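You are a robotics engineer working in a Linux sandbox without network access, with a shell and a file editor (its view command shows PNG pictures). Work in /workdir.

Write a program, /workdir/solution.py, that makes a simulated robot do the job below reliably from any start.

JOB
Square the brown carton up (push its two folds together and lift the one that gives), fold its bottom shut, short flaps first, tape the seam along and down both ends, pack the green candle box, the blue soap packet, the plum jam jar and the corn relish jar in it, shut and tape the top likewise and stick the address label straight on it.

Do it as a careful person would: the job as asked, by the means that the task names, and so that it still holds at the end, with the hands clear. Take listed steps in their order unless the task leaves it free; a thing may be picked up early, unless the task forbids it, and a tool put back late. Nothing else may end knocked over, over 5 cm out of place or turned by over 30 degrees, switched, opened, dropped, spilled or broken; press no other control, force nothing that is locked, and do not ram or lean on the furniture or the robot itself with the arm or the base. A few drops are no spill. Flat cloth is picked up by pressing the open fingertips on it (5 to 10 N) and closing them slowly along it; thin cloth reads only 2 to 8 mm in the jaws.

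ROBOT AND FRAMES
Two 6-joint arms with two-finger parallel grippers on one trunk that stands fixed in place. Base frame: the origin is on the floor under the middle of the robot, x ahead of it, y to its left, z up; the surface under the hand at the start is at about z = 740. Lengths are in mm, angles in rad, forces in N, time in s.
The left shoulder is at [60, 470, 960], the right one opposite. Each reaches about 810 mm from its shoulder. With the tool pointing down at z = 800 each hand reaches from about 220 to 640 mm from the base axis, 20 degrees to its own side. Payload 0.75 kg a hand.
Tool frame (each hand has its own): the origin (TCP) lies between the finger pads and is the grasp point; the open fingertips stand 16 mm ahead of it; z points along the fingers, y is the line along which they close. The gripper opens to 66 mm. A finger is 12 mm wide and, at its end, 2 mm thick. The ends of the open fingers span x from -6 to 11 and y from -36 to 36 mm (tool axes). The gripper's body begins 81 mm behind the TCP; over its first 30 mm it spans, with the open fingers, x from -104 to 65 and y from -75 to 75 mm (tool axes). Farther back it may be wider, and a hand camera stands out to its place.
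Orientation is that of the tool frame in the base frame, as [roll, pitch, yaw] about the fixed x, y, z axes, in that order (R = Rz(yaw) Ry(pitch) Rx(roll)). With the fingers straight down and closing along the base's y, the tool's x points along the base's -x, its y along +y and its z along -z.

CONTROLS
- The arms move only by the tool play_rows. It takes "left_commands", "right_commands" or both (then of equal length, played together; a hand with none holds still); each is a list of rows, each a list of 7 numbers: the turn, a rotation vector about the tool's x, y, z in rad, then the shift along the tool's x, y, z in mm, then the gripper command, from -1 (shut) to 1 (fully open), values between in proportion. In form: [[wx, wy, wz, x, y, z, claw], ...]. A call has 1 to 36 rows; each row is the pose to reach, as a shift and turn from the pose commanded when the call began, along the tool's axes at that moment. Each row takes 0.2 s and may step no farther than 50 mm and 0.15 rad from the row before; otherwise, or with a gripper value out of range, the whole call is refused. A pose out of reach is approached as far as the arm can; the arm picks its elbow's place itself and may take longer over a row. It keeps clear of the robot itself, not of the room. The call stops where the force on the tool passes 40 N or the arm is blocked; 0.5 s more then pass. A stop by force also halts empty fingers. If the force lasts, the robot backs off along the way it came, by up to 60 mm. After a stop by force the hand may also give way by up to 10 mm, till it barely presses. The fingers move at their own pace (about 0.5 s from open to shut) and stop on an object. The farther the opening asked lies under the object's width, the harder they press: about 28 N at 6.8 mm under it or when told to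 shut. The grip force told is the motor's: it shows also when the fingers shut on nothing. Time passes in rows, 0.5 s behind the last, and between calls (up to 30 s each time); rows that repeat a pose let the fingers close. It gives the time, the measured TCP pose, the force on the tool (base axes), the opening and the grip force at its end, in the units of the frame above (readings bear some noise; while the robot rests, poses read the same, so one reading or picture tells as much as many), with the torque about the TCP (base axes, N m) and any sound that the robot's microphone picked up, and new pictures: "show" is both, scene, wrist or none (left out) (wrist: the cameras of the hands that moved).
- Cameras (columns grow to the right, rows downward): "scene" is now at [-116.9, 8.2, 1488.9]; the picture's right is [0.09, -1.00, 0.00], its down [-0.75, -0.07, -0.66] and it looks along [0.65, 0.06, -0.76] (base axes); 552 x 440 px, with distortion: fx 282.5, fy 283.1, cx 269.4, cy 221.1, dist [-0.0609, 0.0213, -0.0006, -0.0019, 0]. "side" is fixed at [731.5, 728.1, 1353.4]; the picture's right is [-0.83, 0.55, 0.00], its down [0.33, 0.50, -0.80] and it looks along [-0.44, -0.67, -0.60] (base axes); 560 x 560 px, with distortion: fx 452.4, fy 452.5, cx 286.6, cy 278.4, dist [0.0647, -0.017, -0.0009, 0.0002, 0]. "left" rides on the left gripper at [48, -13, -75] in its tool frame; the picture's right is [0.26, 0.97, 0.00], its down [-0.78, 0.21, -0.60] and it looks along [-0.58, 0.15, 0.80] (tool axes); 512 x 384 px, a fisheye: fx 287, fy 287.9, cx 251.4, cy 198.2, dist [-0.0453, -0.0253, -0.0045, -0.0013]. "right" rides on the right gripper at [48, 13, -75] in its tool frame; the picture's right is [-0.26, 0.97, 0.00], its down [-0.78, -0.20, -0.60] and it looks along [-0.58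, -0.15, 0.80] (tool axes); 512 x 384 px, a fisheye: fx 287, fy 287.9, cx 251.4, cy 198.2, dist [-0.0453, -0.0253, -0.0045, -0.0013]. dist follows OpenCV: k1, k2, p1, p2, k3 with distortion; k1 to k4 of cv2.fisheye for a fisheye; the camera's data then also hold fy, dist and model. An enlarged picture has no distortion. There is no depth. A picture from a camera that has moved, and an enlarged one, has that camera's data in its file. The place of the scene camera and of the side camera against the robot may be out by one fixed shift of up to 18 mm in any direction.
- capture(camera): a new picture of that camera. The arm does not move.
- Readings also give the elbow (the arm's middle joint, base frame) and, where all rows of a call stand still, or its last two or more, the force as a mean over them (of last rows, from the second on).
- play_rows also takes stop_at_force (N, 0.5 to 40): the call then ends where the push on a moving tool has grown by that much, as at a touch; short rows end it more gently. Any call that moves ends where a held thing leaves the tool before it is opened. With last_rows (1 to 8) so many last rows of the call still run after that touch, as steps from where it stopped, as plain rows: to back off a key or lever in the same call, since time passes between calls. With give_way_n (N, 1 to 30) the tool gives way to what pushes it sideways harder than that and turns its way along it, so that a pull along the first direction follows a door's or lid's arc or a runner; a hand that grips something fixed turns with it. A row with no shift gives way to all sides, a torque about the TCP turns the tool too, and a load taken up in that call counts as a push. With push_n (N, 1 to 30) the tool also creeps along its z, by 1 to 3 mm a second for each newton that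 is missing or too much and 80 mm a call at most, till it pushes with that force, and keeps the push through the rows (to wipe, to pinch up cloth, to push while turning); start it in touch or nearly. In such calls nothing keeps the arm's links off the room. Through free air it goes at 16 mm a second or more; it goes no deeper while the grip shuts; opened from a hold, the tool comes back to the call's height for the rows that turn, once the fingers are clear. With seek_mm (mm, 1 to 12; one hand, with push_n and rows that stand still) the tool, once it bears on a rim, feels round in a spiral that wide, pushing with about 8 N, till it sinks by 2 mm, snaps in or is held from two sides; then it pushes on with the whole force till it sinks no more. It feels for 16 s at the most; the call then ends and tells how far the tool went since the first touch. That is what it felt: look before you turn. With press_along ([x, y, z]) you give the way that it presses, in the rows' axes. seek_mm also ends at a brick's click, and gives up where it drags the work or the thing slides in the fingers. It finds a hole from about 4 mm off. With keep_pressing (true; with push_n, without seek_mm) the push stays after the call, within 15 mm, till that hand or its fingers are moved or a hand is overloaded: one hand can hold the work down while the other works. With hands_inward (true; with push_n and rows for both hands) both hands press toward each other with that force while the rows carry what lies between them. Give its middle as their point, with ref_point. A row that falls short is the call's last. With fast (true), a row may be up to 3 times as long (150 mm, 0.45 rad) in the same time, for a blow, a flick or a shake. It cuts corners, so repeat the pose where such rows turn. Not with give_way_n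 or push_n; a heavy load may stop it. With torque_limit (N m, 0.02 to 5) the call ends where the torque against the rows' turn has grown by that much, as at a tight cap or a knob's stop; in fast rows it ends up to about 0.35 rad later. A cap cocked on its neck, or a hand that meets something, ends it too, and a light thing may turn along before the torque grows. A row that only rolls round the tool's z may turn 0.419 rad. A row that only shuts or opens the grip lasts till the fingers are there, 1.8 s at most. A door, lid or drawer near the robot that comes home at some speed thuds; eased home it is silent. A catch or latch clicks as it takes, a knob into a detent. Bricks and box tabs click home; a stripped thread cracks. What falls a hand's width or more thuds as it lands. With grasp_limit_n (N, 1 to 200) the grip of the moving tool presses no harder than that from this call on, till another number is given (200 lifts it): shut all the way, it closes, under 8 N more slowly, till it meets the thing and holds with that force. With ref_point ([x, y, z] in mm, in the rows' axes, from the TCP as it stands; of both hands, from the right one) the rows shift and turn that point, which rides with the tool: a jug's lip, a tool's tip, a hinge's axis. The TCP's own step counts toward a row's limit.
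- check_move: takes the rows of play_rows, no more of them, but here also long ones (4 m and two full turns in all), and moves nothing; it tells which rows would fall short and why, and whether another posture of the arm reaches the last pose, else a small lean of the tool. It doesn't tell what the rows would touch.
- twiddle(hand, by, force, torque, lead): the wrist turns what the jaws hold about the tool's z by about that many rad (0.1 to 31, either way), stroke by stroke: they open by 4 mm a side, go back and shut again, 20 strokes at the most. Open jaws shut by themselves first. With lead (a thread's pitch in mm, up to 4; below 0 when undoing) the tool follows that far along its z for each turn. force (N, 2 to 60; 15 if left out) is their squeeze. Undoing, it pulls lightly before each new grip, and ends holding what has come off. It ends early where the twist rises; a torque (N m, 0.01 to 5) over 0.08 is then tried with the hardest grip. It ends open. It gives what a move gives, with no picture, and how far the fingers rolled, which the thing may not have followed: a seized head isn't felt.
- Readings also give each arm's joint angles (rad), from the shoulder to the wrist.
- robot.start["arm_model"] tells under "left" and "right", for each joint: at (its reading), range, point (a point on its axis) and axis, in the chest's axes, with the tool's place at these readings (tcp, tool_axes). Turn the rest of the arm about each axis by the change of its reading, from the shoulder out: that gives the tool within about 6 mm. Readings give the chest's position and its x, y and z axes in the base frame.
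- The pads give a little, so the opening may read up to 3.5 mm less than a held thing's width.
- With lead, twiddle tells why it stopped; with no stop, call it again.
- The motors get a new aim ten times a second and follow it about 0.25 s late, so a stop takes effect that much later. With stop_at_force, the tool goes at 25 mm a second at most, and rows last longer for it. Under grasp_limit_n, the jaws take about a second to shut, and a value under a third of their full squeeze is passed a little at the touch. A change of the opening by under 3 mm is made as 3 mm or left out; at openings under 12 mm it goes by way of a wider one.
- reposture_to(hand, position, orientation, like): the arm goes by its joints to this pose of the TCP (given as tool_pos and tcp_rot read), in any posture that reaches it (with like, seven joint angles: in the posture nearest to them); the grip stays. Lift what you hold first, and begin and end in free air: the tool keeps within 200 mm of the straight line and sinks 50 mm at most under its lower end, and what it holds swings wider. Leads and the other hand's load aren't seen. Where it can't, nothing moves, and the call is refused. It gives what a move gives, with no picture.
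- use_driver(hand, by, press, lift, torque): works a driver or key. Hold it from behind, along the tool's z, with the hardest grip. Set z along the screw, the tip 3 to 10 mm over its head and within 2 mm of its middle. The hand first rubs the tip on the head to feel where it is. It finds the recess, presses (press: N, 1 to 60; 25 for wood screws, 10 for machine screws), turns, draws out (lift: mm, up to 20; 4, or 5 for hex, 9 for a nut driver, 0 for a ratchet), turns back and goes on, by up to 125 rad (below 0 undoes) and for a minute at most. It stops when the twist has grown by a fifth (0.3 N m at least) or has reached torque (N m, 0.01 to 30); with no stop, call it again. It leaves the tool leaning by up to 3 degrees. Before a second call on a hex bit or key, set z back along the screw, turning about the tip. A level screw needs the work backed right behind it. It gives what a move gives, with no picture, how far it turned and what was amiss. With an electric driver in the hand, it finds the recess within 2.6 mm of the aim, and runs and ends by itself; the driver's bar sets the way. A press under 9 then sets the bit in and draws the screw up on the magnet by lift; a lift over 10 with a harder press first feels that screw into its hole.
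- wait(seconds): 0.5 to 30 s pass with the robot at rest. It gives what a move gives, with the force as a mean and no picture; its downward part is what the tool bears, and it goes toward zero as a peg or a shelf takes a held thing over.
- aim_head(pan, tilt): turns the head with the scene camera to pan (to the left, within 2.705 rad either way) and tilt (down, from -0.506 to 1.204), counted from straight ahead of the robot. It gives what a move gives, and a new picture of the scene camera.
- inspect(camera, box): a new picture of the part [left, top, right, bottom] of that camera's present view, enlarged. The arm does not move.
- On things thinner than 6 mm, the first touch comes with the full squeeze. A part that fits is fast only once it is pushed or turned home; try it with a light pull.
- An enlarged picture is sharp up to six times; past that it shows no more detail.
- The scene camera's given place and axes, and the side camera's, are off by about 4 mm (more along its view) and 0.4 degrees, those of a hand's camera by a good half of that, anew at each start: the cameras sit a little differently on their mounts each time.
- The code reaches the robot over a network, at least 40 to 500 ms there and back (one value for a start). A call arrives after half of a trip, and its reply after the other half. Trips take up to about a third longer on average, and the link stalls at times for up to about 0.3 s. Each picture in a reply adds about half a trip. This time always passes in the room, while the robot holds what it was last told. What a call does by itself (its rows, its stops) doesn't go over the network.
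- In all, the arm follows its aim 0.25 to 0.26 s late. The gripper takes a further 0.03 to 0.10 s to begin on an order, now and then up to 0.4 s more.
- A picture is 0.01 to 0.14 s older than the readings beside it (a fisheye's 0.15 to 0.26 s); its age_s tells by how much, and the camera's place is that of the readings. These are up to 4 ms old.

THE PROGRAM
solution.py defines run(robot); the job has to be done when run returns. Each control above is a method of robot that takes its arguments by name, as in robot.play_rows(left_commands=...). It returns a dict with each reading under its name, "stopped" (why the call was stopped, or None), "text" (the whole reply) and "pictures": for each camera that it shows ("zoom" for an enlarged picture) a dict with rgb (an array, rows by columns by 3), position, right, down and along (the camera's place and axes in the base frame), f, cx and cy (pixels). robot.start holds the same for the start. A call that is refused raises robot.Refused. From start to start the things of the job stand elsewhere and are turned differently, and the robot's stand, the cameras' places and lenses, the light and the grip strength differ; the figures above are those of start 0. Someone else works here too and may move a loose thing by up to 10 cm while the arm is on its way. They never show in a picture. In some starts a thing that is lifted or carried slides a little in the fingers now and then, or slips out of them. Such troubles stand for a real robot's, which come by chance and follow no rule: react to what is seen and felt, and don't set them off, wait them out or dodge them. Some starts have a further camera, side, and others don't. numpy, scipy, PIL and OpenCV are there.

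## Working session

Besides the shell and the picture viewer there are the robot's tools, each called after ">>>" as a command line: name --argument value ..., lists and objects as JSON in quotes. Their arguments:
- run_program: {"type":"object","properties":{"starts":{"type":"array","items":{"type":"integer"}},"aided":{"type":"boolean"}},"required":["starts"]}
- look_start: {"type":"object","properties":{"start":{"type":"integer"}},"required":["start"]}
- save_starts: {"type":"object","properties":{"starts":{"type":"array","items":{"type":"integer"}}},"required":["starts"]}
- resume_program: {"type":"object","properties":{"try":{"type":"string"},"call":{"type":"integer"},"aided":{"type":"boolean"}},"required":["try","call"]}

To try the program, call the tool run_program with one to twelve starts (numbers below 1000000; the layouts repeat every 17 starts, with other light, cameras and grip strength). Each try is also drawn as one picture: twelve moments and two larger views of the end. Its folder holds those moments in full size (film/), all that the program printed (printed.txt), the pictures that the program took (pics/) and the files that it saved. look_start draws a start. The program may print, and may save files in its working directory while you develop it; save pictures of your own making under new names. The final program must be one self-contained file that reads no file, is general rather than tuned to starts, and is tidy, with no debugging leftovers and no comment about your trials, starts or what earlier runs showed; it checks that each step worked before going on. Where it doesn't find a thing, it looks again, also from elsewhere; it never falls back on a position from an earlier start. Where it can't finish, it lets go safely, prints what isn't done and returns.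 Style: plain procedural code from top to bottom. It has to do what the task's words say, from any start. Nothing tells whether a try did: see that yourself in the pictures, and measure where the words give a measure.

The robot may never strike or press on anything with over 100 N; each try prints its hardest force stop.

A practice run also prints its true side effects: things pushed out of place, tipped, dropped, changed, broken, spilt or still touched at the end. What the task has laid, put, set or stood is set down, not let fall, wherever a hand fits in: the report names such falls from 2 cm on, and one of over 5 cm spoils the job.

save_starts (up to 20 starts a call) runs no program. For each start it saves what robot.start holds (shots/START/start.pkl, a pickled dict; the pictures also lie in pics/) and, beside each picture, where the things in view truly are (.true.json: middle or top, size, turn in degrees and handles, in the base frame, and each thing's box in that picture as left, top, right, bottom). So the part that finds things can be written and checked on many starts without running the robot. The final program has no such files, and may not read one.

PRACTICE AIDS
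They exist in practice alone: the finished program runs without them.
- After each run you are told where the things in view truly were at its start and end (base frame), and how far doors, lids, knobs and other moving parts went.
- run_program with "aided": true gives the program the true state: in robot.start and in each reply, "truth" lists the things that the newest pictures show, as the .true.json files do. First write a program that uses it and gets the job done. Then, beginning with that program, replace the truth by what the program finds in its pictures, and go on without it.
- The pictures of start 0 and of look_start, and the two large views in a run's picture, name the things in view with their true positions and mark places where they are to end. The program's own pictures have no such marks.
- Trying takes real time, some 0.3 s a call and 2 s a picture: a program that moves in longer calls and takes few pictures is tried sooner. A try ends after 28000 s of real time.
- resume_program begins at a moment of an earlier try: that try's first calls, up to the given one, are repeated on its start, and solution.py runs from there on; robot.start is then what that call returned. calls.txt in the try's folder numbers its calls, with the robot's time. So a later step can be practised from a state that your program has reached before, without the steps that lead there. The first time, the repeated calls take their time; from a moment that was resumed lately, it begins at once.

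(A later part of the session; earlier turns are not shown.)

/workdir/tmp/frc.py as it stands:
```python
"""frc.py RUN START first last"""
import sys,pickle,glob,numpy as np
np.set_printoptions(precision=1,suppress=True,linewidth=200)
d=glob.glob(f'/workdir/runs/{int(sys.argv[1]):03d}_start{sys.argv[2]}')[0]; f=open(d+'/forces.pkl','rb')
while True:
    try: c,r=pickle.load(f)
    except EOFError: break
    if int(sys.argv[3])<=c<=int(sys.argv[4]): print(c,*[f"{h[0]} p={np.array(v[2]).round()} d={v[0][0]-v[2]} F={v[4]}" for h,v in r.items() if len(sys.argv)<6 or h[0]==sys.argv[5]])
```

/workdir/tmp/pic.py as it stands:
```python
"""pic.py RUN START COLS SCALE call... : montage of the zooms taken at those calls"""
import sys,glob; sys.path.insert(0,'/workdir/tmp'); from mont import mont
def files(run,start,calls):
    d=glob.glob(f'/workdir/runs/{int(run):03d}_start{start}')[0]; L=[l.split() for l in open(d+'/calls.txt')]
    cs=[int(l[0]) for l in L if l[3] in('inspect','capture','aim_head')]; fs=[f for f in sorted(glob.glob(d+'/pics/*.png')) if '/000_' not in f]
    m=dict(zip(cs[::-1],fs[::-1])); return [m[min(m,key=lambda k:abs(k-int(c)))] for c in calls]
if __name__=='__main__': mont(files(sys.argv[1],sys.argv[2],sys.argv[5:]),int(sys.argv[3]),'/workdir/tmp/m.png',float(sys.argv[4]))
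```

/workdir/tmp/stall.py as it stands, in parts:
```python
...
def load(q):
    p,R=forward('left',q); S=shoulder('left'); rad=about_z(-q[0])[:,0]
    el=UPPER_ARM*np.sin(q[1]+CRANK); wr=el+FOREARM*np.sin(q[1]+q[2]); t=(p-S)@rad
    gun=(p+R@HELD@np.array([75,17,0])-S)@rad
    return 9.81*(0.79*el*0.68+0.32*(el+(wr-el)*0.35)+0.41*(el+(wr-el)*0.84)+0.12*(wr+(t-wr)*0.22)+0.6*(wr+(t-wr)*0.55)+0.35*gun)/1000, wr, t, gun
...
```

```bash
cd /workdir && for s in 89 96 102 103 104 105 109 112 116 118; do echo $s; grep -A3 "key 16" runs/106_start$s/log.txt | sed 's/np.float64//g; s/array//g; s/  */ /g' | cut -c1-170; done; cat dev.py
```

```text
89
[318 660.8] key 16 l: e=[2.1 1.7 1.4] F=[-5. 10. 3.] gap=0/17N r: e=[-0.8 0.7 2.3] F=[ -1. -10. 2.] gap=66/0N
[319 660.8] true [305. 160.] yaw -156 wall 91 bbf=90 fbf=90 lbf=90 rbf=90
[321 665.1] look [366. 4.] yaw 24 wall 89 m 0.95 err [-8. 2. -0. -0.] 
[321 665.1] ===== turn_for_taping2
96
[342 585.3] key 16 l: e=[ 1.1 -0.3 -0.4] F=[-8. 13. 3.] gap=0/24N r: e=[3.8 1. 9. ] F=[ -1. -15. 10.] gap=66/0N
[343 585.3] true [299. 156.] yaw -156 wall 90 bbf=91 fbf=91 lbf=95 rbf=95
[345 588.7] look [364. -2.] yaw 23 wall 90 m 0.87 err [-5. 0. -1. -1.] 
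[345 588.7] ===== turn_for_taping2
102
[325 574.3] key 16 l: e=[-0.4 -0. -1.8] F=[-6. 10. 3.] gap=0/26N r: e=[ 0.5 -0.1 5.3] F=[ 5. -9. 6.] gap=66/0N
[326 574.3] true [290. 161.] yaw -156 wall 89 bbf=90 fbf=90 lbf=91 rbf=90
[328 577.7] look [359. 2.] yaw 23 wall 91 m 0.93 err [-0. -0. -1. -0.] 
[328 577.7] ===== turn_for_taping2
103
[331 658.8] key 16 l: e=[-0.5 -3.1 3.3] F=[-6. 13. 2.] gap=0/26N r: e=[ 3.2 -1.3 5.7] F=[ 4. -9. 6.] gap=66/0N
[332 658.8] true [291. 157.] yaw -156 wall 90 tilt=91 z=746 bbf=91 fbf=91 lbf=96 rbf=97
[334 662.5] look [368. -0.] yaw 23 wall 90 m 0.93 err [ 7. 2. 0. -0.] 
[334 662.5] ===== turn_for_taping2
104
[330 659.2] key 16 l: e=[ 0.6 -0.6 1.1] F=[-6. 12. 2.] gap=0/23N r: e=[ 1.8 -0.6 5. ] F=[ 6. -9. 5.] gap=66/0N
[331 659.2] true [297. 154.] yaw -156 wall 90 bbf=90 fbf=90 lbf=93 rbf=92
[333 662.9] look [368. -1.] yaw 23 wall 91 m 0.92 err [ 1. 3. -1. 1.] 
[333 662.9] ===== turn_for_taping2
105
[319 614.9] key 16 l: e=[-1.4 -0.3 1.9] F=[-7. 12. 3.] gap=0/19N r: e=[-0.8 -0.6 5.3] F=[ 5. -10. 8.] gap=66/0N
[320 614.9] true [291. 159.] yaw -156 wall 90 bbf=90 fbf=90 lbf=90 rbf=90
[322 618.5] look [363. 2.] yaw 24 wall 89 m 0.91 err [ 1. 2. -0. -1.] 
[322 618.5] ===== turn_for_taping2
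109
[285 563.9] key 16 l: e=[-0.7 -1.4 0.6] F=[-5. 12. 2.] gap=0/23N r: e=[ 0.2 -0.9 4.4] F=[ 5. -8. 6.] gap=66/0N
[286 563.9] true [297. 158.] yaw -156 wall 90 bbf=90 fbf=90 lbf=94 rbf=93
[288 567.5] look [364. -3.] yaw 23 wall 90 m 0.91 err [-3. -2. -1. -0.] 
[288 567.5] ===== turn_for_taping2
112
[352 611.3] key 16 l: e=[-2.2 -3.2 2.5] F=[-8. 12. 3.] gap=0/26N r: e=[-3.1 -3.9 -1.6] F=[ 5. -8. 1.] gap=66/0N
[353 611.3] true [322. 157.] yaw -155 wall 89 bbf=90 fbf=90 lbf=90 rbf=90
[355 614.8] look [390. -2.] yaw 24 wall 91 m 0.91 err [-4. -4. -1. 0.] 
[355 614.8] ===== turn_for_taping2
116
[373 741.7] key 16 l: e=[-1.5 -1.6 0.9] F=[-6. 9. 4.] gap=0/23N r: e=[-0.3 -0.9 2.3] F=[ 6. -8. 1.] gap=66/0N
[374 741.7] true [297. 157.] yaw -157 wall 88 bbf=90 fbf=90 lbf=90 rbf=90
[376 745.5] look [368. 1.] yaw 23 wall 91 m 0.93 err [ 3. 4. 0. -1.] 
[376 745.5] ===== turn_for_taping2
118
[293 559.6] key 16 l: e=[-0.3 1.7 -1. ] F=[-9. 16. 3.] gap=0/23N r: e=[2.2 2.3 9.6] F=[ 6. -6. 9.] gap=66/0N
[294 559.6] true [293. 216.] yaw -156 wall 90 bbf=90 fbf=90 lbf=92 rbf=93
[296 563.2] look [357. 54.] yaw 23 wall 89 m 0.94 err [-0. -4. -1. -1.] 
[296 563.2] ===== turn_for_taping2


# ================= development harness (never in the final program) =================
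import pickle, base64, traceback
np.set_printoptions(precision=1, suppress=True, linewidth=200)
DRY = globals().get('DRY', False)
def wrap(degrees, period=360):
    return (degrees + period / 2) % period - period / 2


def log(*a):
    if DRY:
        if 'option' in str(a[0]): print(*a)
    else:
        with open('log.txt', 'a') as f: print(f"[{LINK.get('calls',0)} {LINK['reply']['time']}]", *a, file=f)
def save_state():
    if DRY: return
    with open('state.pkl', 'ab') as f: pickle.dump((LINK['calls'], pickle.dumps((ARM, {**WORLD, 'casts': CASTS}, ERRORS))), f)
class Counting:
    def __init__(s, robot): s._r = robot
    def __getattr__(s, n):
        f = getattr(s._r, n)
        if n in ('start', 'Refused'): return f
        def call(**kw):
            r = f(**kw); LINK['calls'] += 1
            if r.get('pictures'): LINK['last_truth'] = r.get('truth', [])
            x = [l[:170] for l in r['text'].split('\n') if l.startswith(('stopped', 'heard')) or any(w in l for w in ('leant', 'out of reach', 'short', 'block', 'hot', 'overload'))]
            if x: log('!!', x)
            if n == 'play_rows' and not DRY:
                with open('forces.pkl', 'ab') as g: pickle.dump((LINK['calls'], {h: (ARM[h]['command'], r[h + '_joint angles'], r[h + '_tool_pos'], r[h + '_tcp_rot'], r[h + '_contact_force'], r[h + '_wrist_torque']) for h in HANDS}), g)
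            if r.get('pictures') and not DRY:
                with open('truth.pkl', 'ab') as g: pickle.dump((LINK['calls'], LINK.get('stage'), r.get('truth', []), {h: (joints(h), gap(h), reading(h)) for h in HANDS}, {**WORLD.get('box', {}), 'errors': dict(ERRORS), 'hold': WORLD.get('hold'), 'things': dict(WORLD.get('things', {}))}), g)
            return r
        return call
def note(tag):
    if DRY: return
    log(tag, *[f"{h[0]}: e={pose(h)[0]-aim(h)[0]} F={np.array(LINK['reply'][h+'_contact_force']).round()} gap={gap(h):.0f}/{LINK['reply'][h+'_finger_force']:.0f}N" for h in HANDS])
_choose = choose
def choose(hand, options, skip=('carton', 'arm'), held=False):
    i, q = _choose(hand, options, skip, held); keys = options[i]; Q = trace(hand, keys, q)
    c = clearances(hand, Q, max(k[2] for k in keys), skip); c = {n: round(v.min()) for n, v in c.items() if v.min() < (5 if DRY else 15) and (n != 'table' or (LINK['stage'] == 'turn_over' and v.min() < -3)) and (n!='stand' or v.min()<-12)}
    m = min(map(joint_margin, Q)); b = np.abs(Q[:, 4]).min()
    e = Q[:,2].min()-CRANK
    if DRY and not globals().get('VERBOSE'):
        w = {**{n.split()[-2 if ' ' in n else 0]: v for n, v in c.items() if v < 0}, **({'m': round(m, 2)} if m < 0.08 else {}), **({'q4': round(b, 2)} if b < 0.12 else {}), **({'el': round(e, 2)} if e < 0.25 else {})}
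        LINK.setdefault('warn', {})[LINK['stage'] + ':' + hand[0] + (str(len(WORLD['blocks'])) + '+' * (ARM[hand]['load'] is not None) if 'pack' in LINK['stage'] else '')] = ','.join(f'{k}={v}' for k, v in w.items())
    else: log(f"   {LINK.get('stage')} {hand} option {i}/{len(options)} margin {m:.2f} q4 {b:.2f} elbow {e:.2f}", c)
    return i, q
def true_carton():
    T = {t['name']: t for t in LINK.get('last_truth', [])}
    if 'brown carton' not in T: return None
    t = T['brown carton']; state = WORLD['box']['state']
    s = ' '.join(''.join(w[0] for w in n.split()[2:]) + f"={v['now']:.0f}" for n, v in sorted(T.items()) if n.startswith('brown carton') and 'flap' in n and abs(v['now']) > 1.5 and (state != 'upright' or 'top' in n or abs(v['now'] - 90) > 3))
    ws = [abs(k - T['brown carton ' + w + ' wall']['now']) for w, k in (('left', 0), ('right', 0), ('back', 180)) if 'brown carton ' + w + ' wall' in T]
    wall = ws[0] if ws else WORLD['box']['wall']; u = -heading(t['yaw']); c = np.array(t['centre'])
    if state == 'upright': u, wall = -u, 180 - wall
    m = c - 85 * cosd(wall) * u if t['tilt'] < 45 else c - 86.7 * (u * cosd(wall) + np.cross(Z, u) * sind(wall))
    return m, u, wall, (f"tilt={t['tilt']} z={t['foot_top_z'][0]:.0f} " if t['tilt'] not in (0, 90) or round(t['foot_top_z'][0]) not in (740, 741, 742, 825, 826) else '') + s
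def saw_carton(x, match):
    t = true_carton()
    log(f"look {x[:2].round()} yaw {x[3]:.0f} wall {x[4]:.0f} m {match:.2f}", *(['err', np.r_[x[:2] - t[0][:2], wrap(x[3] - yaw_of(t[1])), x[4] - t[2]].round(), t[3]] if t else []))
def saw_thing(name, x, match):
    t = {t['name']: t for t in LINK.get('last_truth', [])}.get(name)
    log(f"   saw {name.split()[-2:][0]} {x.round()} m {match:.2f}", *(['err', np.r_[x[:2] - t['centre'][:2], 0 if 'jar' in name else wrap(x[2] - t['yaw'], 180)].round()] if t else []))
def saw_held(x, match, held):
    t = {t['name']: t for t in LINK.get('last_truth', [])}.get('red tape gun'); p, R = pose('left'); P = lambda v: p + R @ (x[:3] + held @ (v - GRIP)); M = np.array([*box_axes(), Z])
    if t: ec, eh = M @ (P(np.zeros(3)) - t['centre']), M @ (P(np.array([-93.3, -17.2, 0])) - t['handles'][0])
    log(f'   held {x.round()} m {match:.2f} roller', where(P(ROLLER)).round(), *(['err c', ec.round(), 'h', eh.round()] if t else []))
def side_zoom(P, half):
    pic = WORLD.get('side')
    if pic is None: return zoom(P, half)
    c = project(pic, P); w = half * pic['f'] / np.linalg.norm(P - pic['position'])
    try: LINK['robot'].inspect(camera='side', box=[int(max(0, c[0] - w)), int(max(0, c[1] - w)), int(min(559, c[0] + w)), int(min(559, c[1] + w))])
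    except LINK['robot'].Refused: LINK['calls'] += 0
def peek(side=False):
    if DRY: return
    (side_zoom if side else zoom)(WORLD['blocks']['carton'][0], 290); t = true_carton()
    if t: log(f'   true {t[0][:2].round()} yaw {yaw_of(t[1]):.0f} wall {t[2]:.0f}', t[3])
def run(robot):
    LINK['calls'] = globals().get('CALLS', 0); connect(Counting(robot)); WORLD.update(blocks={}, things={}, held=None, taped=None, doubts=[])
    if not DRY and 'side' in robot.start.get('pictures', {}): WORLD['side'] = {k: v for k, v in develop(robot.start, 'side').items() if k in ('position', 'f', 'middle', 'axes')}
    if 'SAVED' in globals():
        a, w, e = pickle.loads(base64.b64decode(SAVED)); ARM.update(a); WORLD.update(w); ERRORS.update(e); CASTS.update(w.get('casts', {}))
    for stage in STAGES:
        LINK['stage'] = stage
        if not DRY: log('=====', stage); save_state()
        try: eval(stage) if '(' in stage else attempt(*eval(stage.rstrip('2') + ','))
        except Trouble as e:
            print('TROUBLE in', stage, e, [f.name+':'+str(f.lineno) for f in traceback.extract_tb(e.__traceback__)[2:]]); log('TROUBLE', e); return finish()
    if not DRY: log('===== end'); save_state(); print('done', LINK['reply']['time']); finish()
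def log_trouble(e):
    t = ' '.join(f.name + ':' + str(f.lineno) for f in traceback.extract_tb(e.__traceback__)[1:]); log('TROUBLE', e, t)
    if DRY: print(t)
def _staged(name):
    f = globals()[name]
    def g(*a):
        LINK['stage'] = name
        if not DRY: log('=====', name + '()' + ' ' * (WORLD['box']['state'] == 'upright' and name not in ('shut_top', 'turn_over')) + '#' * (WORLD['box']['state'] == 'upright' and name not in ('shut_top', 'turn_over'))); save_state()
        return f(*a)
    globals()[name] = g
for _n in 'free_carton square_up stand_up fold_long_flaps shut_top bring_gun take_gun tape_near_end tape_along tape_far_end put_gun_back turn_back turn_over'.split(): _staged(_n)
def finish():
    if not DRY and 'carton' in WORLD['blocks']: log('END'); peek(); peek(True)
def check(hand, keys):
    Q = trace(hand, [aim(hand), *keys], ARM[hand]['q'])
    if Q is None: return
    c = clearances(hand, Q, 22, ('carton',)); c = {n: round(v.min()) for n, v in c.items() if v.min() < 10 and (n != 'stand' or v.min() < -12)}
    m = min(map(joint_margin, Q)); b = np.abs(Q[:, 4]).min()
    if min([0,*[v + 12 * (n in ('stand', 'arm')) - 10 * (n == 'leaflet') for n, v in c.items()]]) < -6 or m < 0.1 or b < 0.15 or Q[:,2].min()-CRANK < 0.35: log(f"   {LINK.get('stage')} option: check {where(keys[-1][0]+keys[-1][1]@WORLD['hold'][0]).round()} margin {m:.2f} q4 {b:.2f} elbow {Q[:,2].min()-CRANK:.2f}", c)
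def see_roller(P=None):
    if not DRY: (zoom if P is not None and where(P)[0] < 0 else side_zoom)(pose('left')[0] + pose('left')[1] @ WORLD['hold'][0] if P is None else P, 130)
DRY_WIDTH = {'take_gun': 22}
def see_goods():
    if DRY: return
    for t in LINK['robot'].capture(camera='left').get('truth', []):
        if t['name'] in GOODS and t['name'] not in WORLD['blocks']: log('   in', t['name'], where(np.array(t['centre'])).round(), round(wrap(t['yaw'] - yaw_of(WORLD['box']['u']), 180)), t['tilt'])
def see_label(tag):
    if DRY: return
    note(tag); (side_zoom if tag in ('end', 'up 40', 'up 10') else zoom)(pose('right')[0] if tag != 'end' else at(0, 0, 0), 130); t = {t['name']: t for t in LINK['last_truth']}.get('address label')
    if t: log('   label', where(np.array(t['centre'])).round(), round(t['yaw'] - yaw_of(WORLD['box']['u'])), t['tilt'], t['foot_top_z'])
```

```bash
cd /workdir && export OMP_NUM_THREADS=1; python3 tmp/frc.py 106 90 343 352; python3 tmp/pic.py 106 90 3 1 344 346 357; for s in 103 104 102; do c=$(grep "key 16" runs/106_start$s/log.txt | sed 's/\[\([0-9]*\) .*/\1/'); python3 tmp/frc.py 106 $s $c $((c+2)); done
```

```text
343 l p=[325.  97. 920.] d=[-3.1 -1.4 -0.3] F=[-0.6, 3.1, 1.3] r p=[404. -94. 912.] d=[-7.3  7.6  0.4] F=[-2.7, -7.3, 1.8]
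345 l p=[323.  95. 817.] d=[ 2.9 -5.4  4.2] F=[-6.3, 10.4, 2.5] r p=[404. -96. 815.] d=[-16.7   9.2  -5.2] F=[5.6, -6.7, -0.4]
347 l p=[322.  99. 815.] d=[-17.8  41.1  92.3] F=[-1.0, 2.0, 0.8] r p=[400. -98. 811.] d=[ 21.8 -36.6 105.8] F=[-0.5, -0.9, 0.7]
348 l p=[322.  99. 815.] d=[0. 0. 0.] F=[-1.6, 1.7, 0.6] r p=[ 407. -120.  821.] d=[ 1.5 -5.4 11.3] F=[6.3, 7.6, -6.7]
349 l p=[322.  99. 815.] d=[0. 0. 0.] F=[-1.0, 1.6, 0.4] r p=[ 408. -122.  871.] d=[-0.1 -3.1 10.5] F=[5.3, 3.2, -3.7]
350 l p=[310. 120. 829.] d=[-1.5  3.1  6.6] F=[1.5, -3.8, -4.7] r p=[ 408. -123.  871.] d=[-0.  -3.  10.6] F=[5.0, 2.1, -3.2]
351 l p=[310. 121. 878.] d=[-1.6  2.9  5.3] F=[2.1, -3.0, -5.0] r p=[ 408. -123.  871.] d=[-0.  -3.  10.6] F=[4.7, 3.4, -3.4]
352 l p=[309. 121. 878.] d=[-1.4  2.9  5.1] F=[3.0, -4.1, -5.0] r p=[ 406. -323.  990.] d=[-1.8 -3.2  5.2] F=[5.8, 0.5, -0.4]
331 l p=[322.  93. 818.] d=[-10.9 -10.3  -4. ] F=[-5.7, 13.3, 2.4] r p=[408. -99. 828.] d=[-13.    5.6  -9.2] F=[4.2, -8.6, 5.5]
333 l p=[304. 136. 900.] d=[-9.  -2.4  2.2] F=[2.2, -2.3, -3.6] r p=[ 422. -141.  905.] d=[ 3.  -3.3 13.7] F=[1.1, 1.4, -2.2]
330 l p=[355. 114. 823.] d=[ 0.6 -6.2  1.3] F=[-6.4, 11.7, 2.3] r p=[406. -99. 823.] d=[-15.7   6.  -11.3] F=[5.7, -9.3, 5.3]
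332 l p=[333. 154. 908.] d=[-0.8  1.6  5.7] F=[2.2, -2.8, -4.2] r p=[ 422. -140.  901.] d=[ 3.2 -1.9 13.4] F=[-0.2, 0.4, -2.3]
325 l p=[316.  93. 814.] d=[-1.6 -6.3  2.9] F=[-5.7, 10.2, 3.1] r p=[396. -89. 818.] d=[-14.8   5.9 -14.1] F=[5.2, -8.6, 6.3]
327 l p=[299. 134. 901.] d=[-2.1  0.9  6.8] F=[1.6, -2.5, -2.7] r p=[ 414. -130.  897.] d=[ 4.8 -2.2 11.7] F=[-0.1, 0.1, -2.8]
```

View /workdir/tmp/m.png

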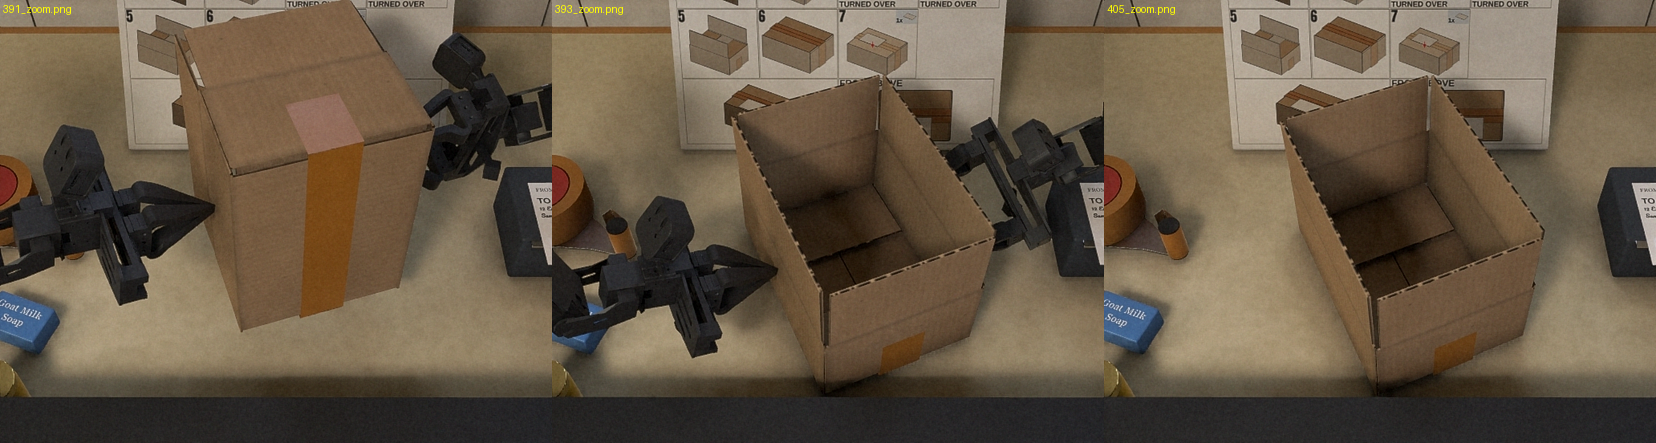

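```bash
cd /workdir && export OMP_NUM_THREADS=1; cat tmp/jq.py; cat tmp/tp.py; python3 - <<'E'
import pickle,numpy as np
np.set_printoptions(precision=3,suppress=True,linewidth=200)
f=open('runs/106_start90/forces.pkl','rb')
while True:
    try: c,r=pickle.load(f)
    except EOFError: break
    if 343<=c<=351:
        for h in r: print(c,h,np.delete(r[h][1],2),r[h][2],r[h][3],r[h][4],r[h][5])
E
grep -n "option" runs/106_start90/log.txt | sed -n '/turn_over/p' | head; cat runs/106_start90/printed.txt | head -30
```

```text
"""jq.py RUN START first last [hand]: commanded vs read joints"""
import sys,pickle,glob,numpy as np; sys.path.insert(0,'/workdir')
import core as K
np.set_printoptions(precision=2,suppress=True,linewidth=200)
d=glob.glob(f'/workdir/runs/{int(sys.argv[1]):03d}_start{sys.argv[2]}')[0]; f=open(d+'/forces.pkl','rb'); h='right' if sys.argv[5:]==['r'] else 'left'
while True:
    try: c,r=pickle.load(f)
    except EOFError: break
    if int(sys.argv[3])<=c<=int(sys.argv[4]):
        v=r[h]; q=np.delete(v[1],2); qc=K.inverse(h,*v[0],q)
        print(c,'p',np.array(v[2]).round().astype(int),'q',q,'dq',None if qc is None else (1000*(qc-q)).round().astype(int),'F',np.round(v[4]).astype(int),'r',round(np.linalg.norm((v[2]-K.HAND*v[0][1][:,2]-K.shoulder(h))[:2])))
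"""offline: pictures of a run with the program's state at that time"""
import sys; sys.path.insert(0,'/workdir'); sys.path.insert(0,'/workdir/tmp')
import mk,glob,json,pickle,numpy as np,cv2
from pic import files
exec(compile(mk.source(),'sol','exec'))
def log(*a): print(*a)
def unpickle(f):
    f=open(f,'rb')
    while True:
        try: yield pickle.load(f)
        except EOFError: return
def shots(run,start):
    S=list(_shots(run,start)); CASTS.clear()
    for x in S[:18]:
        cam=files(run,start,[x[0]])[0].split('_')[-1][:-4]
        if cam not in CASTS: x[4]()
    return S
def _shots(run,start):
    d=glob.glob(f'/workdir/runs/{run:03d}_start{start}')[0]
    for call,stage,truth,arms,box in unpickle(d+'/truth.pkl'):
        def get(call=call,box=box):
            f=files(run,start,[call])[0]; raw=json.load(open(f[:-3]+'json')); raw['rgb']=cv2.imread(f)[...,::-1].copy()
            from vis import load
            cam=f.split('_')[-1][:-4]; p=develop({'pictures':{cam:load(f) if 'position' not in raw else raw}},cam); WORLD.update(blocks={},things=dict(box['things']),box=dict(box)); ERRORS.update(box['errors'])
            return moved(p,p['position'],ERRORS['scene']) if 'zoom' in f else p
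        yield call,stage,{t['name']:t for t in truth},box,get
def state(run,start,call):
    for c,b in unpickle(glob.glob(f'/workdir/runs/{run:03d}_start{start}')[0]+'/state.pkl'):
        if c==call: a,w,e=pickle.loads(b); ARM.update(a); WORLD.clear(); WORLD.update(w); ERRORS.update(e); LINK['stage']=''; return
    raise KeyError(call)
343 left [ 0.808  0.271  2.416 -0.426 -0.923  0.18 ] [325.3, 97.2, 919.6] [3.112, 1.347, 1.958] [-0.6, 3.1, 1.3] [0.08, 0.06, 0.03]
343 right [ 0.428  0.796  1.583  1.597  1.559 -1.138] [403.9, -94.0, 912.0] [1.56, 0.328, -2.745] [-2.7, -7.3, 1.8] [0.1, 0.02, -0.08]
345 left [ 0.819  0.597  2.351 -0.379 -1.065  0.068] [322.7, 94.7, 816.7] [3.123, 1.246, 1.953] [-6.3, 10.4, 2.5] [-0.1, -0.02, -0.03]
345 right [ 0.449  0.853  1.621  1.457  1.257 -2.843] [403.6, -95.5, 814.8] [-2.262, 1.064, -0.29] [5.6, -6.7, -0.4] [0.12, 0.11, -0.06]
347 left [ 0.815  0.595  2.363 -0.375 -1.066  0.066] [321.8, 98.6, 815.0] [3.131, 1.239, 1.969] [-1.0, 2.0, 0.8] [-0.01, 0.03, -0.04]
347 right [ 0.447  0.857  1.63   1.45   1.258 -2.848] [400.3, -98.3, 811.0] [-2.278, 1.068, -0.297] [-0.5, -0.9, 0.7] [0.04, 0.05, 0.1]
348 left [ 0.815  0.595  2.363 -0.375 -1.066  0.066] [321.8, 98.6, 815.0] [3.131, 1.239, 1.969] [-1.6, 1.7, 0.6] [-0.03, -0.04, -0.04]
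348 right [ 0.394  0.831  1.648  1.412  1.299 -2.841] [407.2, -119.6, 820.8] [-2.271, 1.075, -0.29] [6.3, 7.6, -6.7] [0.22, -0.08, -0.11]
349 left [ 0.815  0.595  2.363 -0.375 -1.066  0.066] [321.8, 98.6, 815.0] [3.131, 1.239, 1.969] [-1.0, 1.6, 0.4] [-0.08, 0.0, -0.06]
349 right [ 0.387  0.703  1.681  1.382  1.318 -2.747] [407.8, -122.5, 870.9] [-2.269, 1.075, -0.29] [5.3, 3.2, -3.7] [-0.1, -0.06, -0.15]
350 left [ 0.785  0.531  2.459 -0.405 -1.112  0.07 ] [310.0, 119.9, 829.2] [-3.115, 1.251, 2.004] [1.5, -3.8, -4.7] [0.13, 0.05, 0.05]
350 right [ 0.387  0.703  1.681  1.381  1.318 -2.747] [407.7, -122.6, 870.8] [-2.271, 1.075, -0.29] [5.0, 2.1, -3.2] [-0.02, -0.05, -0.09]
351 left [ 0.782  0.326  2.496 -0.452 -0.963  0.155] [309.6, 121.4, 878.3] [-3.108, 1.257, 2.009] [2.1, -3.0, -5.0] [-0.09, -0.07, 0.01]
351 right [ 0.387  0.703  1.681  1.381  1.318 -2.747] [407.7, -122.6, 870.8] [-2.271, 1.075, -0.29] [4.7, 3.4, -3.4] [-0.04, -0.06, -0.13]
213:[327 664.5]    turn_over left option 0/2 margin 0.50 q4 0.90 elbow 2.17 {}
214:[329 675.8]    turn_over right option 1/16 margin 0.11 q4 1.24 elbow 0.83 {}
235:[358 736.5]    turn_over left option 0/2 margin 0.57 q4 1.03 elbow 2.11 {}
237:[361 751.7]    turn_over right option 14/16 margin 0.26 q4 1.22 elbow 1.16 {'feeder': 10}
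turn_top_up: stopped in row 3 (left hand): the force on the tool passed its limit at 40 N (the readings are from after the stop); the commanded pose is now the measured one
turn_for_taping: the front flap is not between the fingers
turn_for_taping: the front flap is not between the fingers
turn_for_taping: the front flap is not between the fingers
turn_for_taping: the front flap is not between the fingers
TROUBLE in turn_for_taping2 given up []
```

```bash
cd /workdir && cat model.py; sed -n 1,300p work1.py
```

```text
# --------------------------------------------------------------- the carton
# Carton axes: u runs along the long walls (away from the right arm), n across them
# (toward the left arm). A point (a, b, c) is counted from the middle of the upper opening.

LONG, SHORT, HIGH, FLAP, CARD = 240.0, 170.0, 101.0, 85.0, 3.5
RIM = {'standing': TABLE + FLAP + HIGH + 1, 'upright': TABLE + HIGH + 2}
GOODS = {'green candle box': (100, 40, 40), 'blue soap packet': (70, 45, 30),
         'plum jam jar': (52, 52, 67), 'corn relish jar': (52, 52, 67)}


def box_axes():
    u = WORLD['box']['u']
    return u, np.cross(Z, u)


def set_box(**changes):
    """Note how the carton is: its state, its middle on the table, u and the walls' angle."""
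    box = WORLD.setdefault('box', {})
    box.update(changes)
    box['middle'] = np.r_[box['middle'][:2], TABLE]
    u, n = box_axes()
    length = LONG + SHORT * abs(cosd(box['wall'])) + 2 * CARD
    width = SHORT * sind(box['wall']) + 2 * CARD
    if box['state'] == 'lying':
        size = np.array([length, HIGH + 2 * FLAP, width])
    else:
        folds = np.array(box['folds'])
        size = np.array([length, width - 2 * FLAP * min(0, *sind(folds)),
                         RIM[box['state']] - TABLE + FLAP * max(0, *cosd(folds))])
    WORLD['blocks']['carton'] = block(box['middle'] + Z * size[2] / 2, size, np.c_[u, n, Z])


def at(a, b, c):
    u, n = box_axes()
    return WORLD['box']['middle'] + a * u + b * n + (RIM[WORLD['box']['state']] - TABLE + c) * Z


def where(point):
    return np.array([*box_axes(), Z]) @ (point - at(0, 0, 0))


def on_long_flap(side, a, r, fold):
    """A point on a long flap's outer face, r from its crease; side=1 is the left arm's side."""
    return at(a, side * (SHORT / 2 + 1 - r * sind(fold) + 2 * cosd(fold)),
              r * cosd(fold) + 2 * sind(fold))


def on_short_flap(end, b, r, fold):
    """A point on a short flap's outer face, r from its crease; end=1 is the far end."""
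    return at(end * (LONG / 2 - r * sind(fold) + 2 * cosd(fold)), b,
              r * cosd(fold) + 2 * sind(fold) - 4)


def slanting(azimuth, lean, flip):
    """Fingers down, their tips leaning the way that is turned from u toward n by azimuth."""
    return leaning(turn(Z, azimuth) @ WORLD['box']['u'], lean, flip)


# ------------------------------------------------- squaring and standing up

STATION_YAW = 35.0


def left_fold(wall, share):
    """Where the left fold is; once the carton is half open, it comes that share of the way to the right one."""
    box = WORLD['box']
    come = share * SHORT * np.diff(np.interp([box['wall'], wall], [48, 88], [0, 1]))[0]
    return box['middle'] + ((LONG + SHORT * cosd(box['wall'])) / 2 - come) * box['u']


def left_fold_keys(walls, share, swing, tilt, offset):
    """The edge of the shut left fingertips is at the left fold, which stays on the table."""
    u, n = box_axes()
    keys = []
    for wall in walls:
        point = left_fold(wall, share) + u + offset * n + np.interp(wall, [40, 52, 88], [5, 8.5, 11]) * Z
        R = turn(u, -tilt) @ turn(Z, swing) @ leaning(-u, max(19, wall - 56))
        keys.append((point - R @ [11, 0, 16], R, 0))
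    return keys


def right_fold_keys(walls, share, offset, flip):
    """The outer right fingertip sits in the groove of the right fold and leads it along its arc.

    From square on, the inner fingertip presses on top and the outer one lies behind the wall.
    """
    u, n = box_axes()

    def key(wall, radius, inward, up, lean, opening, finger):
        along = inward - LONG - 1 - radius * cosd(wall)
        point = left_fold(wall, share) + along * u + offset * n + (4.5 + radius * sind(wall) + up) * Z
        return tips_at(point, axes(u * sind(lean) - Z * cosd(lean), flip * u), opening, finger * flip)

    keys = []
    for wall in walls:
        if wall <= 88:
            keys.append(key(wall, SHORT - np.interp(wall, [30, 80], [0, 6]), 0, 0,
                            np.interp(wall, [20, 60], [15, 12]), 54, -1))
        elif wall <= 91:
            keys.append(key(88, SHORT, 55, -3, 25 * (wall == 91), 54 if wall == 89 else OPEN, 1))
        else:
            keys.append(key(wall, SHORT, 55 - 28 * np.tan(np.radians(wall - 90)), -3, 25, OPEN, 1))
    return keys


def fold_path(hand, walls, way):
    """From above the table beside the fold, then along its arc."""
    keys = (left_fold_keys if hand == 'left' else right_fold_keys)(np.maximum(walls, WORLD['box']['wall']), *way)
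    out = 12 * SIDE[hand] * box_axes()[0]
    return [shifted(keys[0], out + 50 * Z), shifted(keys[0], out + 8 * Z), *keys,
            shifted(keys[-1], out + 10 * Z), shifted(keys[-1], 2 * out + 45 * Z)]


def fold_ways():
    """How each hand is best turned to its fold, and how the two share the way."""
    def best(hand, ways, walls):
        return ways[choose(hand, [fold_path(hand, walls, way) for way in ways])[0]]

    walls = [2, 8, 30, 60, 88, 91, 128]
    offset = best('right', [(0.4, offset, flip) for offset in (0, 20, -20, 35) for flip in (1, -1)], walls)[1]
    left = best('left', [(share, swing, tilt, across) for swing in (0, -20, 20) for tilt in (0, 20, 35)
                         for share in (0.8, 0.4, 0) for across in (0, 35, -25) if abs(across - offset) < 50],
                [2, 30, 55, 70, 88])
    return {'left': left, 'right': best('right', [(left[0], offset, flip) for flip in (1, -1)], walls)}


def press_folds(force):
    for hand in HANDS:
        ARM[hand]['force'] = -force * SIDE[hand] * WORLD['box']['u']


def span():
    return np.linalg.norm(pose('left')[0] - pose('right')[0])


def leave_folds():
    u = WORLD['box']['u']
    ease(*HANDS)
    play({h: [shifted(aim(h), 14 * SIDE[h] * u + up * Z) for up in (4, 50)] for h in HANDS}, step=12)
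    look_at_carton()


def free_carton():
    """Two fingertips slide the flat carton out from under the robot's stand and away from the feeder."""
    def options():
        keys = [tips_at(WORLD['box']['middle'] - a * u + 10 * Z, leaning(heading(yaw), 0, flip), 50)
                for a in (70, 110, 30) for yaw in (50, 90, 10) for flip in (-1, 1)]
        return [[shifted(k, 50 * Z), shifted(k, 9 * Z), k, shifted(k, way), shifted(k, way + 50 * Z)] for k in keys]

    for _ in range(4):
        u, n = box_axes()
        ahead = 205 - WORLD['box']['middle'][0] + (LONG + SHORT) / 2 * abs(u[0]) + (HIGH / 2 + FLAP) * abs(n[0])
        low = [shifted(key, -10 * Z) for key in fold_path('right', [2, 8, 30], fold_ways()['right'])]
        aside = 18 - room_along('right', low, 'feeder')
        if max(ahead, aside) < 10:
            return
        way = (ahead > 0) * (ahead + 10) * X + (aside > 0) * (aside + 20) * u
        log('   option: drag', way)
        keys = approach({'right': options}, look_at_carton)['right']
        move('right', keys[1], step=20)
        feel({'right': -Z}, 30)
        bear('right', 11)
        nudge('right', way, step=7)
        note('dragged')
        ease('right')
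        move('right', keys[-1])
        set_box(middle=WORLD['box']['middle'] + way)
        look_at_carton()


def lift_fold(ways, walls, height):
    """The left fingertips stand on the table; the right one pushes the carton against them and lifts.

    If the carton opens, this returns each hand's keys for the angles in walls, put right by what was felt.
    """
    keys = approach({h: lambda h=h: [fold_path(h, walls[h], ways[h])] for h in HANDS}, look_at_carton)
    u = WORLD['box']['u']
    play({h: k[1:2] for h, k in keys.items()}, step=20)
    if not feel({h: -Z for h in HANDS}, 39):
        raise Trouble('the hands do not feel the table')
    level = pose('right')[0][2] + height
    log('touch', *[(pose(h)[0] - keys[h][2][0])[2].round(1) for h in HANDS])
    if (pose('right')[0] - keys['right'][2][0])[2] > -1:
        WORLD['blocks']['feeder'][1][:] += 10
        raise Trouble('the right hand has met something above the table')
    for along in (0, 7, 7):
        nudge('right', along * u + np.clip(level - pose('right')[0][2], -2, 2 if along else height) * Z, step=5)
    if not feel({'right': u}, 36):
        return None
    for force in (10, 20):
        press_folds(force)
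        play({h: [aim(h)] for h in HANDS})
    note(f"squeezed at {pose('right')[0][2] - level + height:.1f}")
    keys = {h: [shifted(key, aim(h)[0] - k[2][0]) for key in k[2:]] for h, k in keys.items()}
    before = span()
    move('right', *keys['right'][1:3], step=8)
    press_folds(13)
    play({'left': [aim('left')], 'right': keys['right'][3:7]}, step=12)
    note(f'lifted {span() - before:.1f}'); peek()
    if -26 < span() - before < -6 and lag('left', Z) > -5 and (push('right', u) > 4 or DRY):
        return keys
    ease(*HANDS)
    play({'left': [aim('left')], 'right': keys['right'][5::-1]}, step=12)
    return None


def catch_fold(ways, walls):
    """Take both folds of a carton that has sunk back half way."""
    keys = approach({h: lambda h=h: [fold_path(h, walls[h], ways[h])] for h in HANDS}, look_at_carton)
    play({h: k[1:2] for h, k in keys.items()}, step=20)
    feel({'left': -Z}, 39)
    keys['left'] = [shifted(key, (pose('left')[0] - keys['left'][2][0] + 4) * Z) for key in keys['left']]
    play({h: k[2:3] for h, k in keys.items()}, step=6)
    press_folds(8)
    play({h: k[2:9] for h, k in keys.items()}, step=12)
    return {h: k[2:] for h, k in keys.items()}


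def square_up():
    """Push the folds together and lift the right one; bend the walls past square to set them."""
    rise = [2, *range(8, 89, 4)]
    walls = {'left': rise, 'right': [*rise, 89, 90, 90, 91, *range(92, 129, 4), *range(124, 99, -4)]}
    for height in (9, 10.5, 7.5, 12, 6, 9):
        ways = fold_ways()
        keys = lift_fold(ways, walls, height) if WORLD['box']['wall'] < 8 else catch_fold(ways, walls)
        if keys:
            break
        leave_folds()
    else:
        raise Trouble('no fold gives')
    square, u = len(rise), WORLD['box']['u']
    for force, first, last in ((10, 7, 12), (6, 12, 17), (3, 17, square)):
        press_folds(force)
        play({h: k[first:last] for h, k in keys.items()}, step=14)
        note('arc')
    ease('right')
    move('right', keys['right'][square], step=8, bend=4)
    bear('right', 9)
    move('right', *keys['right'][square + 1:square + 6], step=8, bend=4)
    bear('right', 14)
    note('caged'); peek()
    if lag('right', -Z) < -15:
        raise Trouble('the carton has sunk back')
    if lag('right', -Z) > 22:  # the outer fingertip has stayed on top
        keys['right'] = [shifted(key, 24 * Z) for key in keys['right']]
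        ARM['right']['force'] = -10 * Z
        nudge('right', 24 * Z, step=6)
        bear('right', 14)
    set_box(middle=left_fold(88, ways['left'][0]) - (LONG / 2 - 12 + SHORT / 2 * cosd(112)) * u, wall=112)
    ease('left')
    move('left', *keys['left'][-2:])
    park('left')
    for first in (square + 6, square + 10):
        move('right', *keys['right'][first:first + 4], step=12)
        bear('right', 12)
        note('bent'); peek()
    move('right', *keys['right'][square + 14:-2], step=12)
    look_at_carton(walls=(0, -20, 20, -45, -70))
    if WORLD['box']['wall'] < 80:
        raise Trouble('the carton did not open')


def upper_wall():
    """The middle of the lying carton's upper wall."""
    box = WORLD['box']
    return (box['middle'] - SHORT / 2 * cosd(box['wall']) * box['u']
            + (SHORT * sind(box['wall']) + 1.5 * CARD) * Z)


def carrying_keys(slant, offset, delay, flip):
    """Pinch the upper bottom flap, then carry the carton, bottom up, to the station."""
    u, n = box_axes()
    start, goal = upper_wall(), WORLD['station']

    def key(wall, M, bent, opening):
        flap, normal = M @ [0, cosd(bent), sind(bent)], M @ [0, -sind(bent), cosd(bent)]
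        point = wall + M @ [offset, HIGH / 2, 0] + (FLAP - 17) * flap
        return point, axes(M[:, 0] * sind(slant) - flap * cosd(slant), flip * normal), opening

    lying = np.c_[u, n, Z]
    pinch = key(start, lying, 22, OPEN)
    keys = [shifted(pinch, -55 * pinch[1][:, 2] - 20 * Z), shifted(pinch, -10 * Z), shifted(pinch, 0, 0)]
    for t, height in ((0, 125), (0.05, 175), (0.15, 190), (0.3, 200), (0.5, 200), (0.75, 190), (1, 170), (1, 132)):
        M = turn(Z, (STATION_YAW - yaw_of(u)) * t**delay) @ turn(u, 90 * t) @ lying
        middle = (start + (goal - start) * t) * [1, 1, 0] + (TABLE + height) * Z
        keys.append(key(middle + M @ [-20 * t, 0, SHORT / 2], M, np.interp(t, [0.5, 1], [22, 3]), 0))
    return keys + [shifted(keys[-1], 0, OPEN), shifted(keys[-1], -55 * keys[-1][1][:, 2], OPEN)]


def stand_up():
    """The left hand keeps the carton open while the right one takes it and stands it up."""
    def holding():
        point = upper_wall() + 55 * WORLD['box']['u']
        keys = [tips_at(point, slanting(azimuth, lean, flip), 0) for azimuth in (180, 210, 240)
                for lean in (25, 40) for flip in (1, -1)]
        return [[shifted(k, 45 * Z), shifted(k, -3 * Z), shifted(k, 60 * Z)] for k in keys]

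    held = approach({'left': holding}, look_at_carton, ('carton',))['left']
    ARM['left']['force'] = -5 * Z
    move('left', held[1], step=12)
    note('left holds')
    ease('right')
    nudge('right', 45 * Z - 15 * WORLD['box']['u'], step=12)
    look_at_carton(walls=(0, -25, -60))
    if WORLD['box']['wall'] > 125:
        nudge('left', SHORT * (sind(122) - sind(WORLD['box']['wall'])) * Z, step=6)
        look_at_carton(walls=(0, -25, -60))
    if WORLD['box']['wall'] < 75:
        raise Trouble('the carton fell shut again')
    turned = max(0, yaw_of(WORLD['box']['u']) - 97)
    ways = [(slant - turned, offset, delay, flip) for slant in (35, 45, 25) for offset in (0, -35)
            for delay in (1, 0.5, 2) for flip in (1, -1)]
    keys = approach({'right': lambda: [carrying_keys(*way) for way in ways]}, look_at_carton)['right']
    move('right', keys[1], step=15)
    move('right', keys[2], keys[2], keys[2], step=5)
    note('pinched')
    if not 1 < gap('right') < 7:
        raise Trouble('the flap is not between the fingers')
    ease('left')
    move('left', held[2], step=20)
    park('left')
    WORLD['doubts'].append({'state': 'standing', 'middle': WORLD['station'], 'u': heading(STATION_YAW), 'wall': 82})
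    move('right', *keys[3:-3], step=22)
    if gap('right') < 1:
        raise Trouble('the carton slipped out of the fingers')
    move('right', keys[-3], step=8); peek(); note('down')
    jaws('right', OPEN)
    move('right', keys[-1], step=15)
    set_box(**WORLD['doubts'][-1])
    look_at_carton(walls=(0, -15, 12))


def open_carton():
    if WORLD['box']['state'] == 'lying':
        WORLD['doubts'] = [{'state': 'lying', 'u': WORLD['box']['u'], 'wall': wall} for wall in (2.2, 25, 45, 115)]
        clear_goods()
        if WORLD['box']['wall'] < 8:
            free_carton()
            clear_goods()
        if WORLD['box']['wall'] < 84:
            square_up()
        stand_up()


# --------------------------------------------------------- folding the flaps

def front_wall():
    """The middle of the front wall's upper crease, also while the carton is askew."""
    wall = WORLD['box']['wall']
    return at((SHORT / 2 + 2) * cosd(wall), (SHORT / 2 + 2) * sind(wall), 0)


def draw_into_place(middle, yaw):
    """Pinch the front flap from above and draw the carton there."""
    def keys(tilt, lean, flip):
        def key(crease, u, opening, tilt):
```

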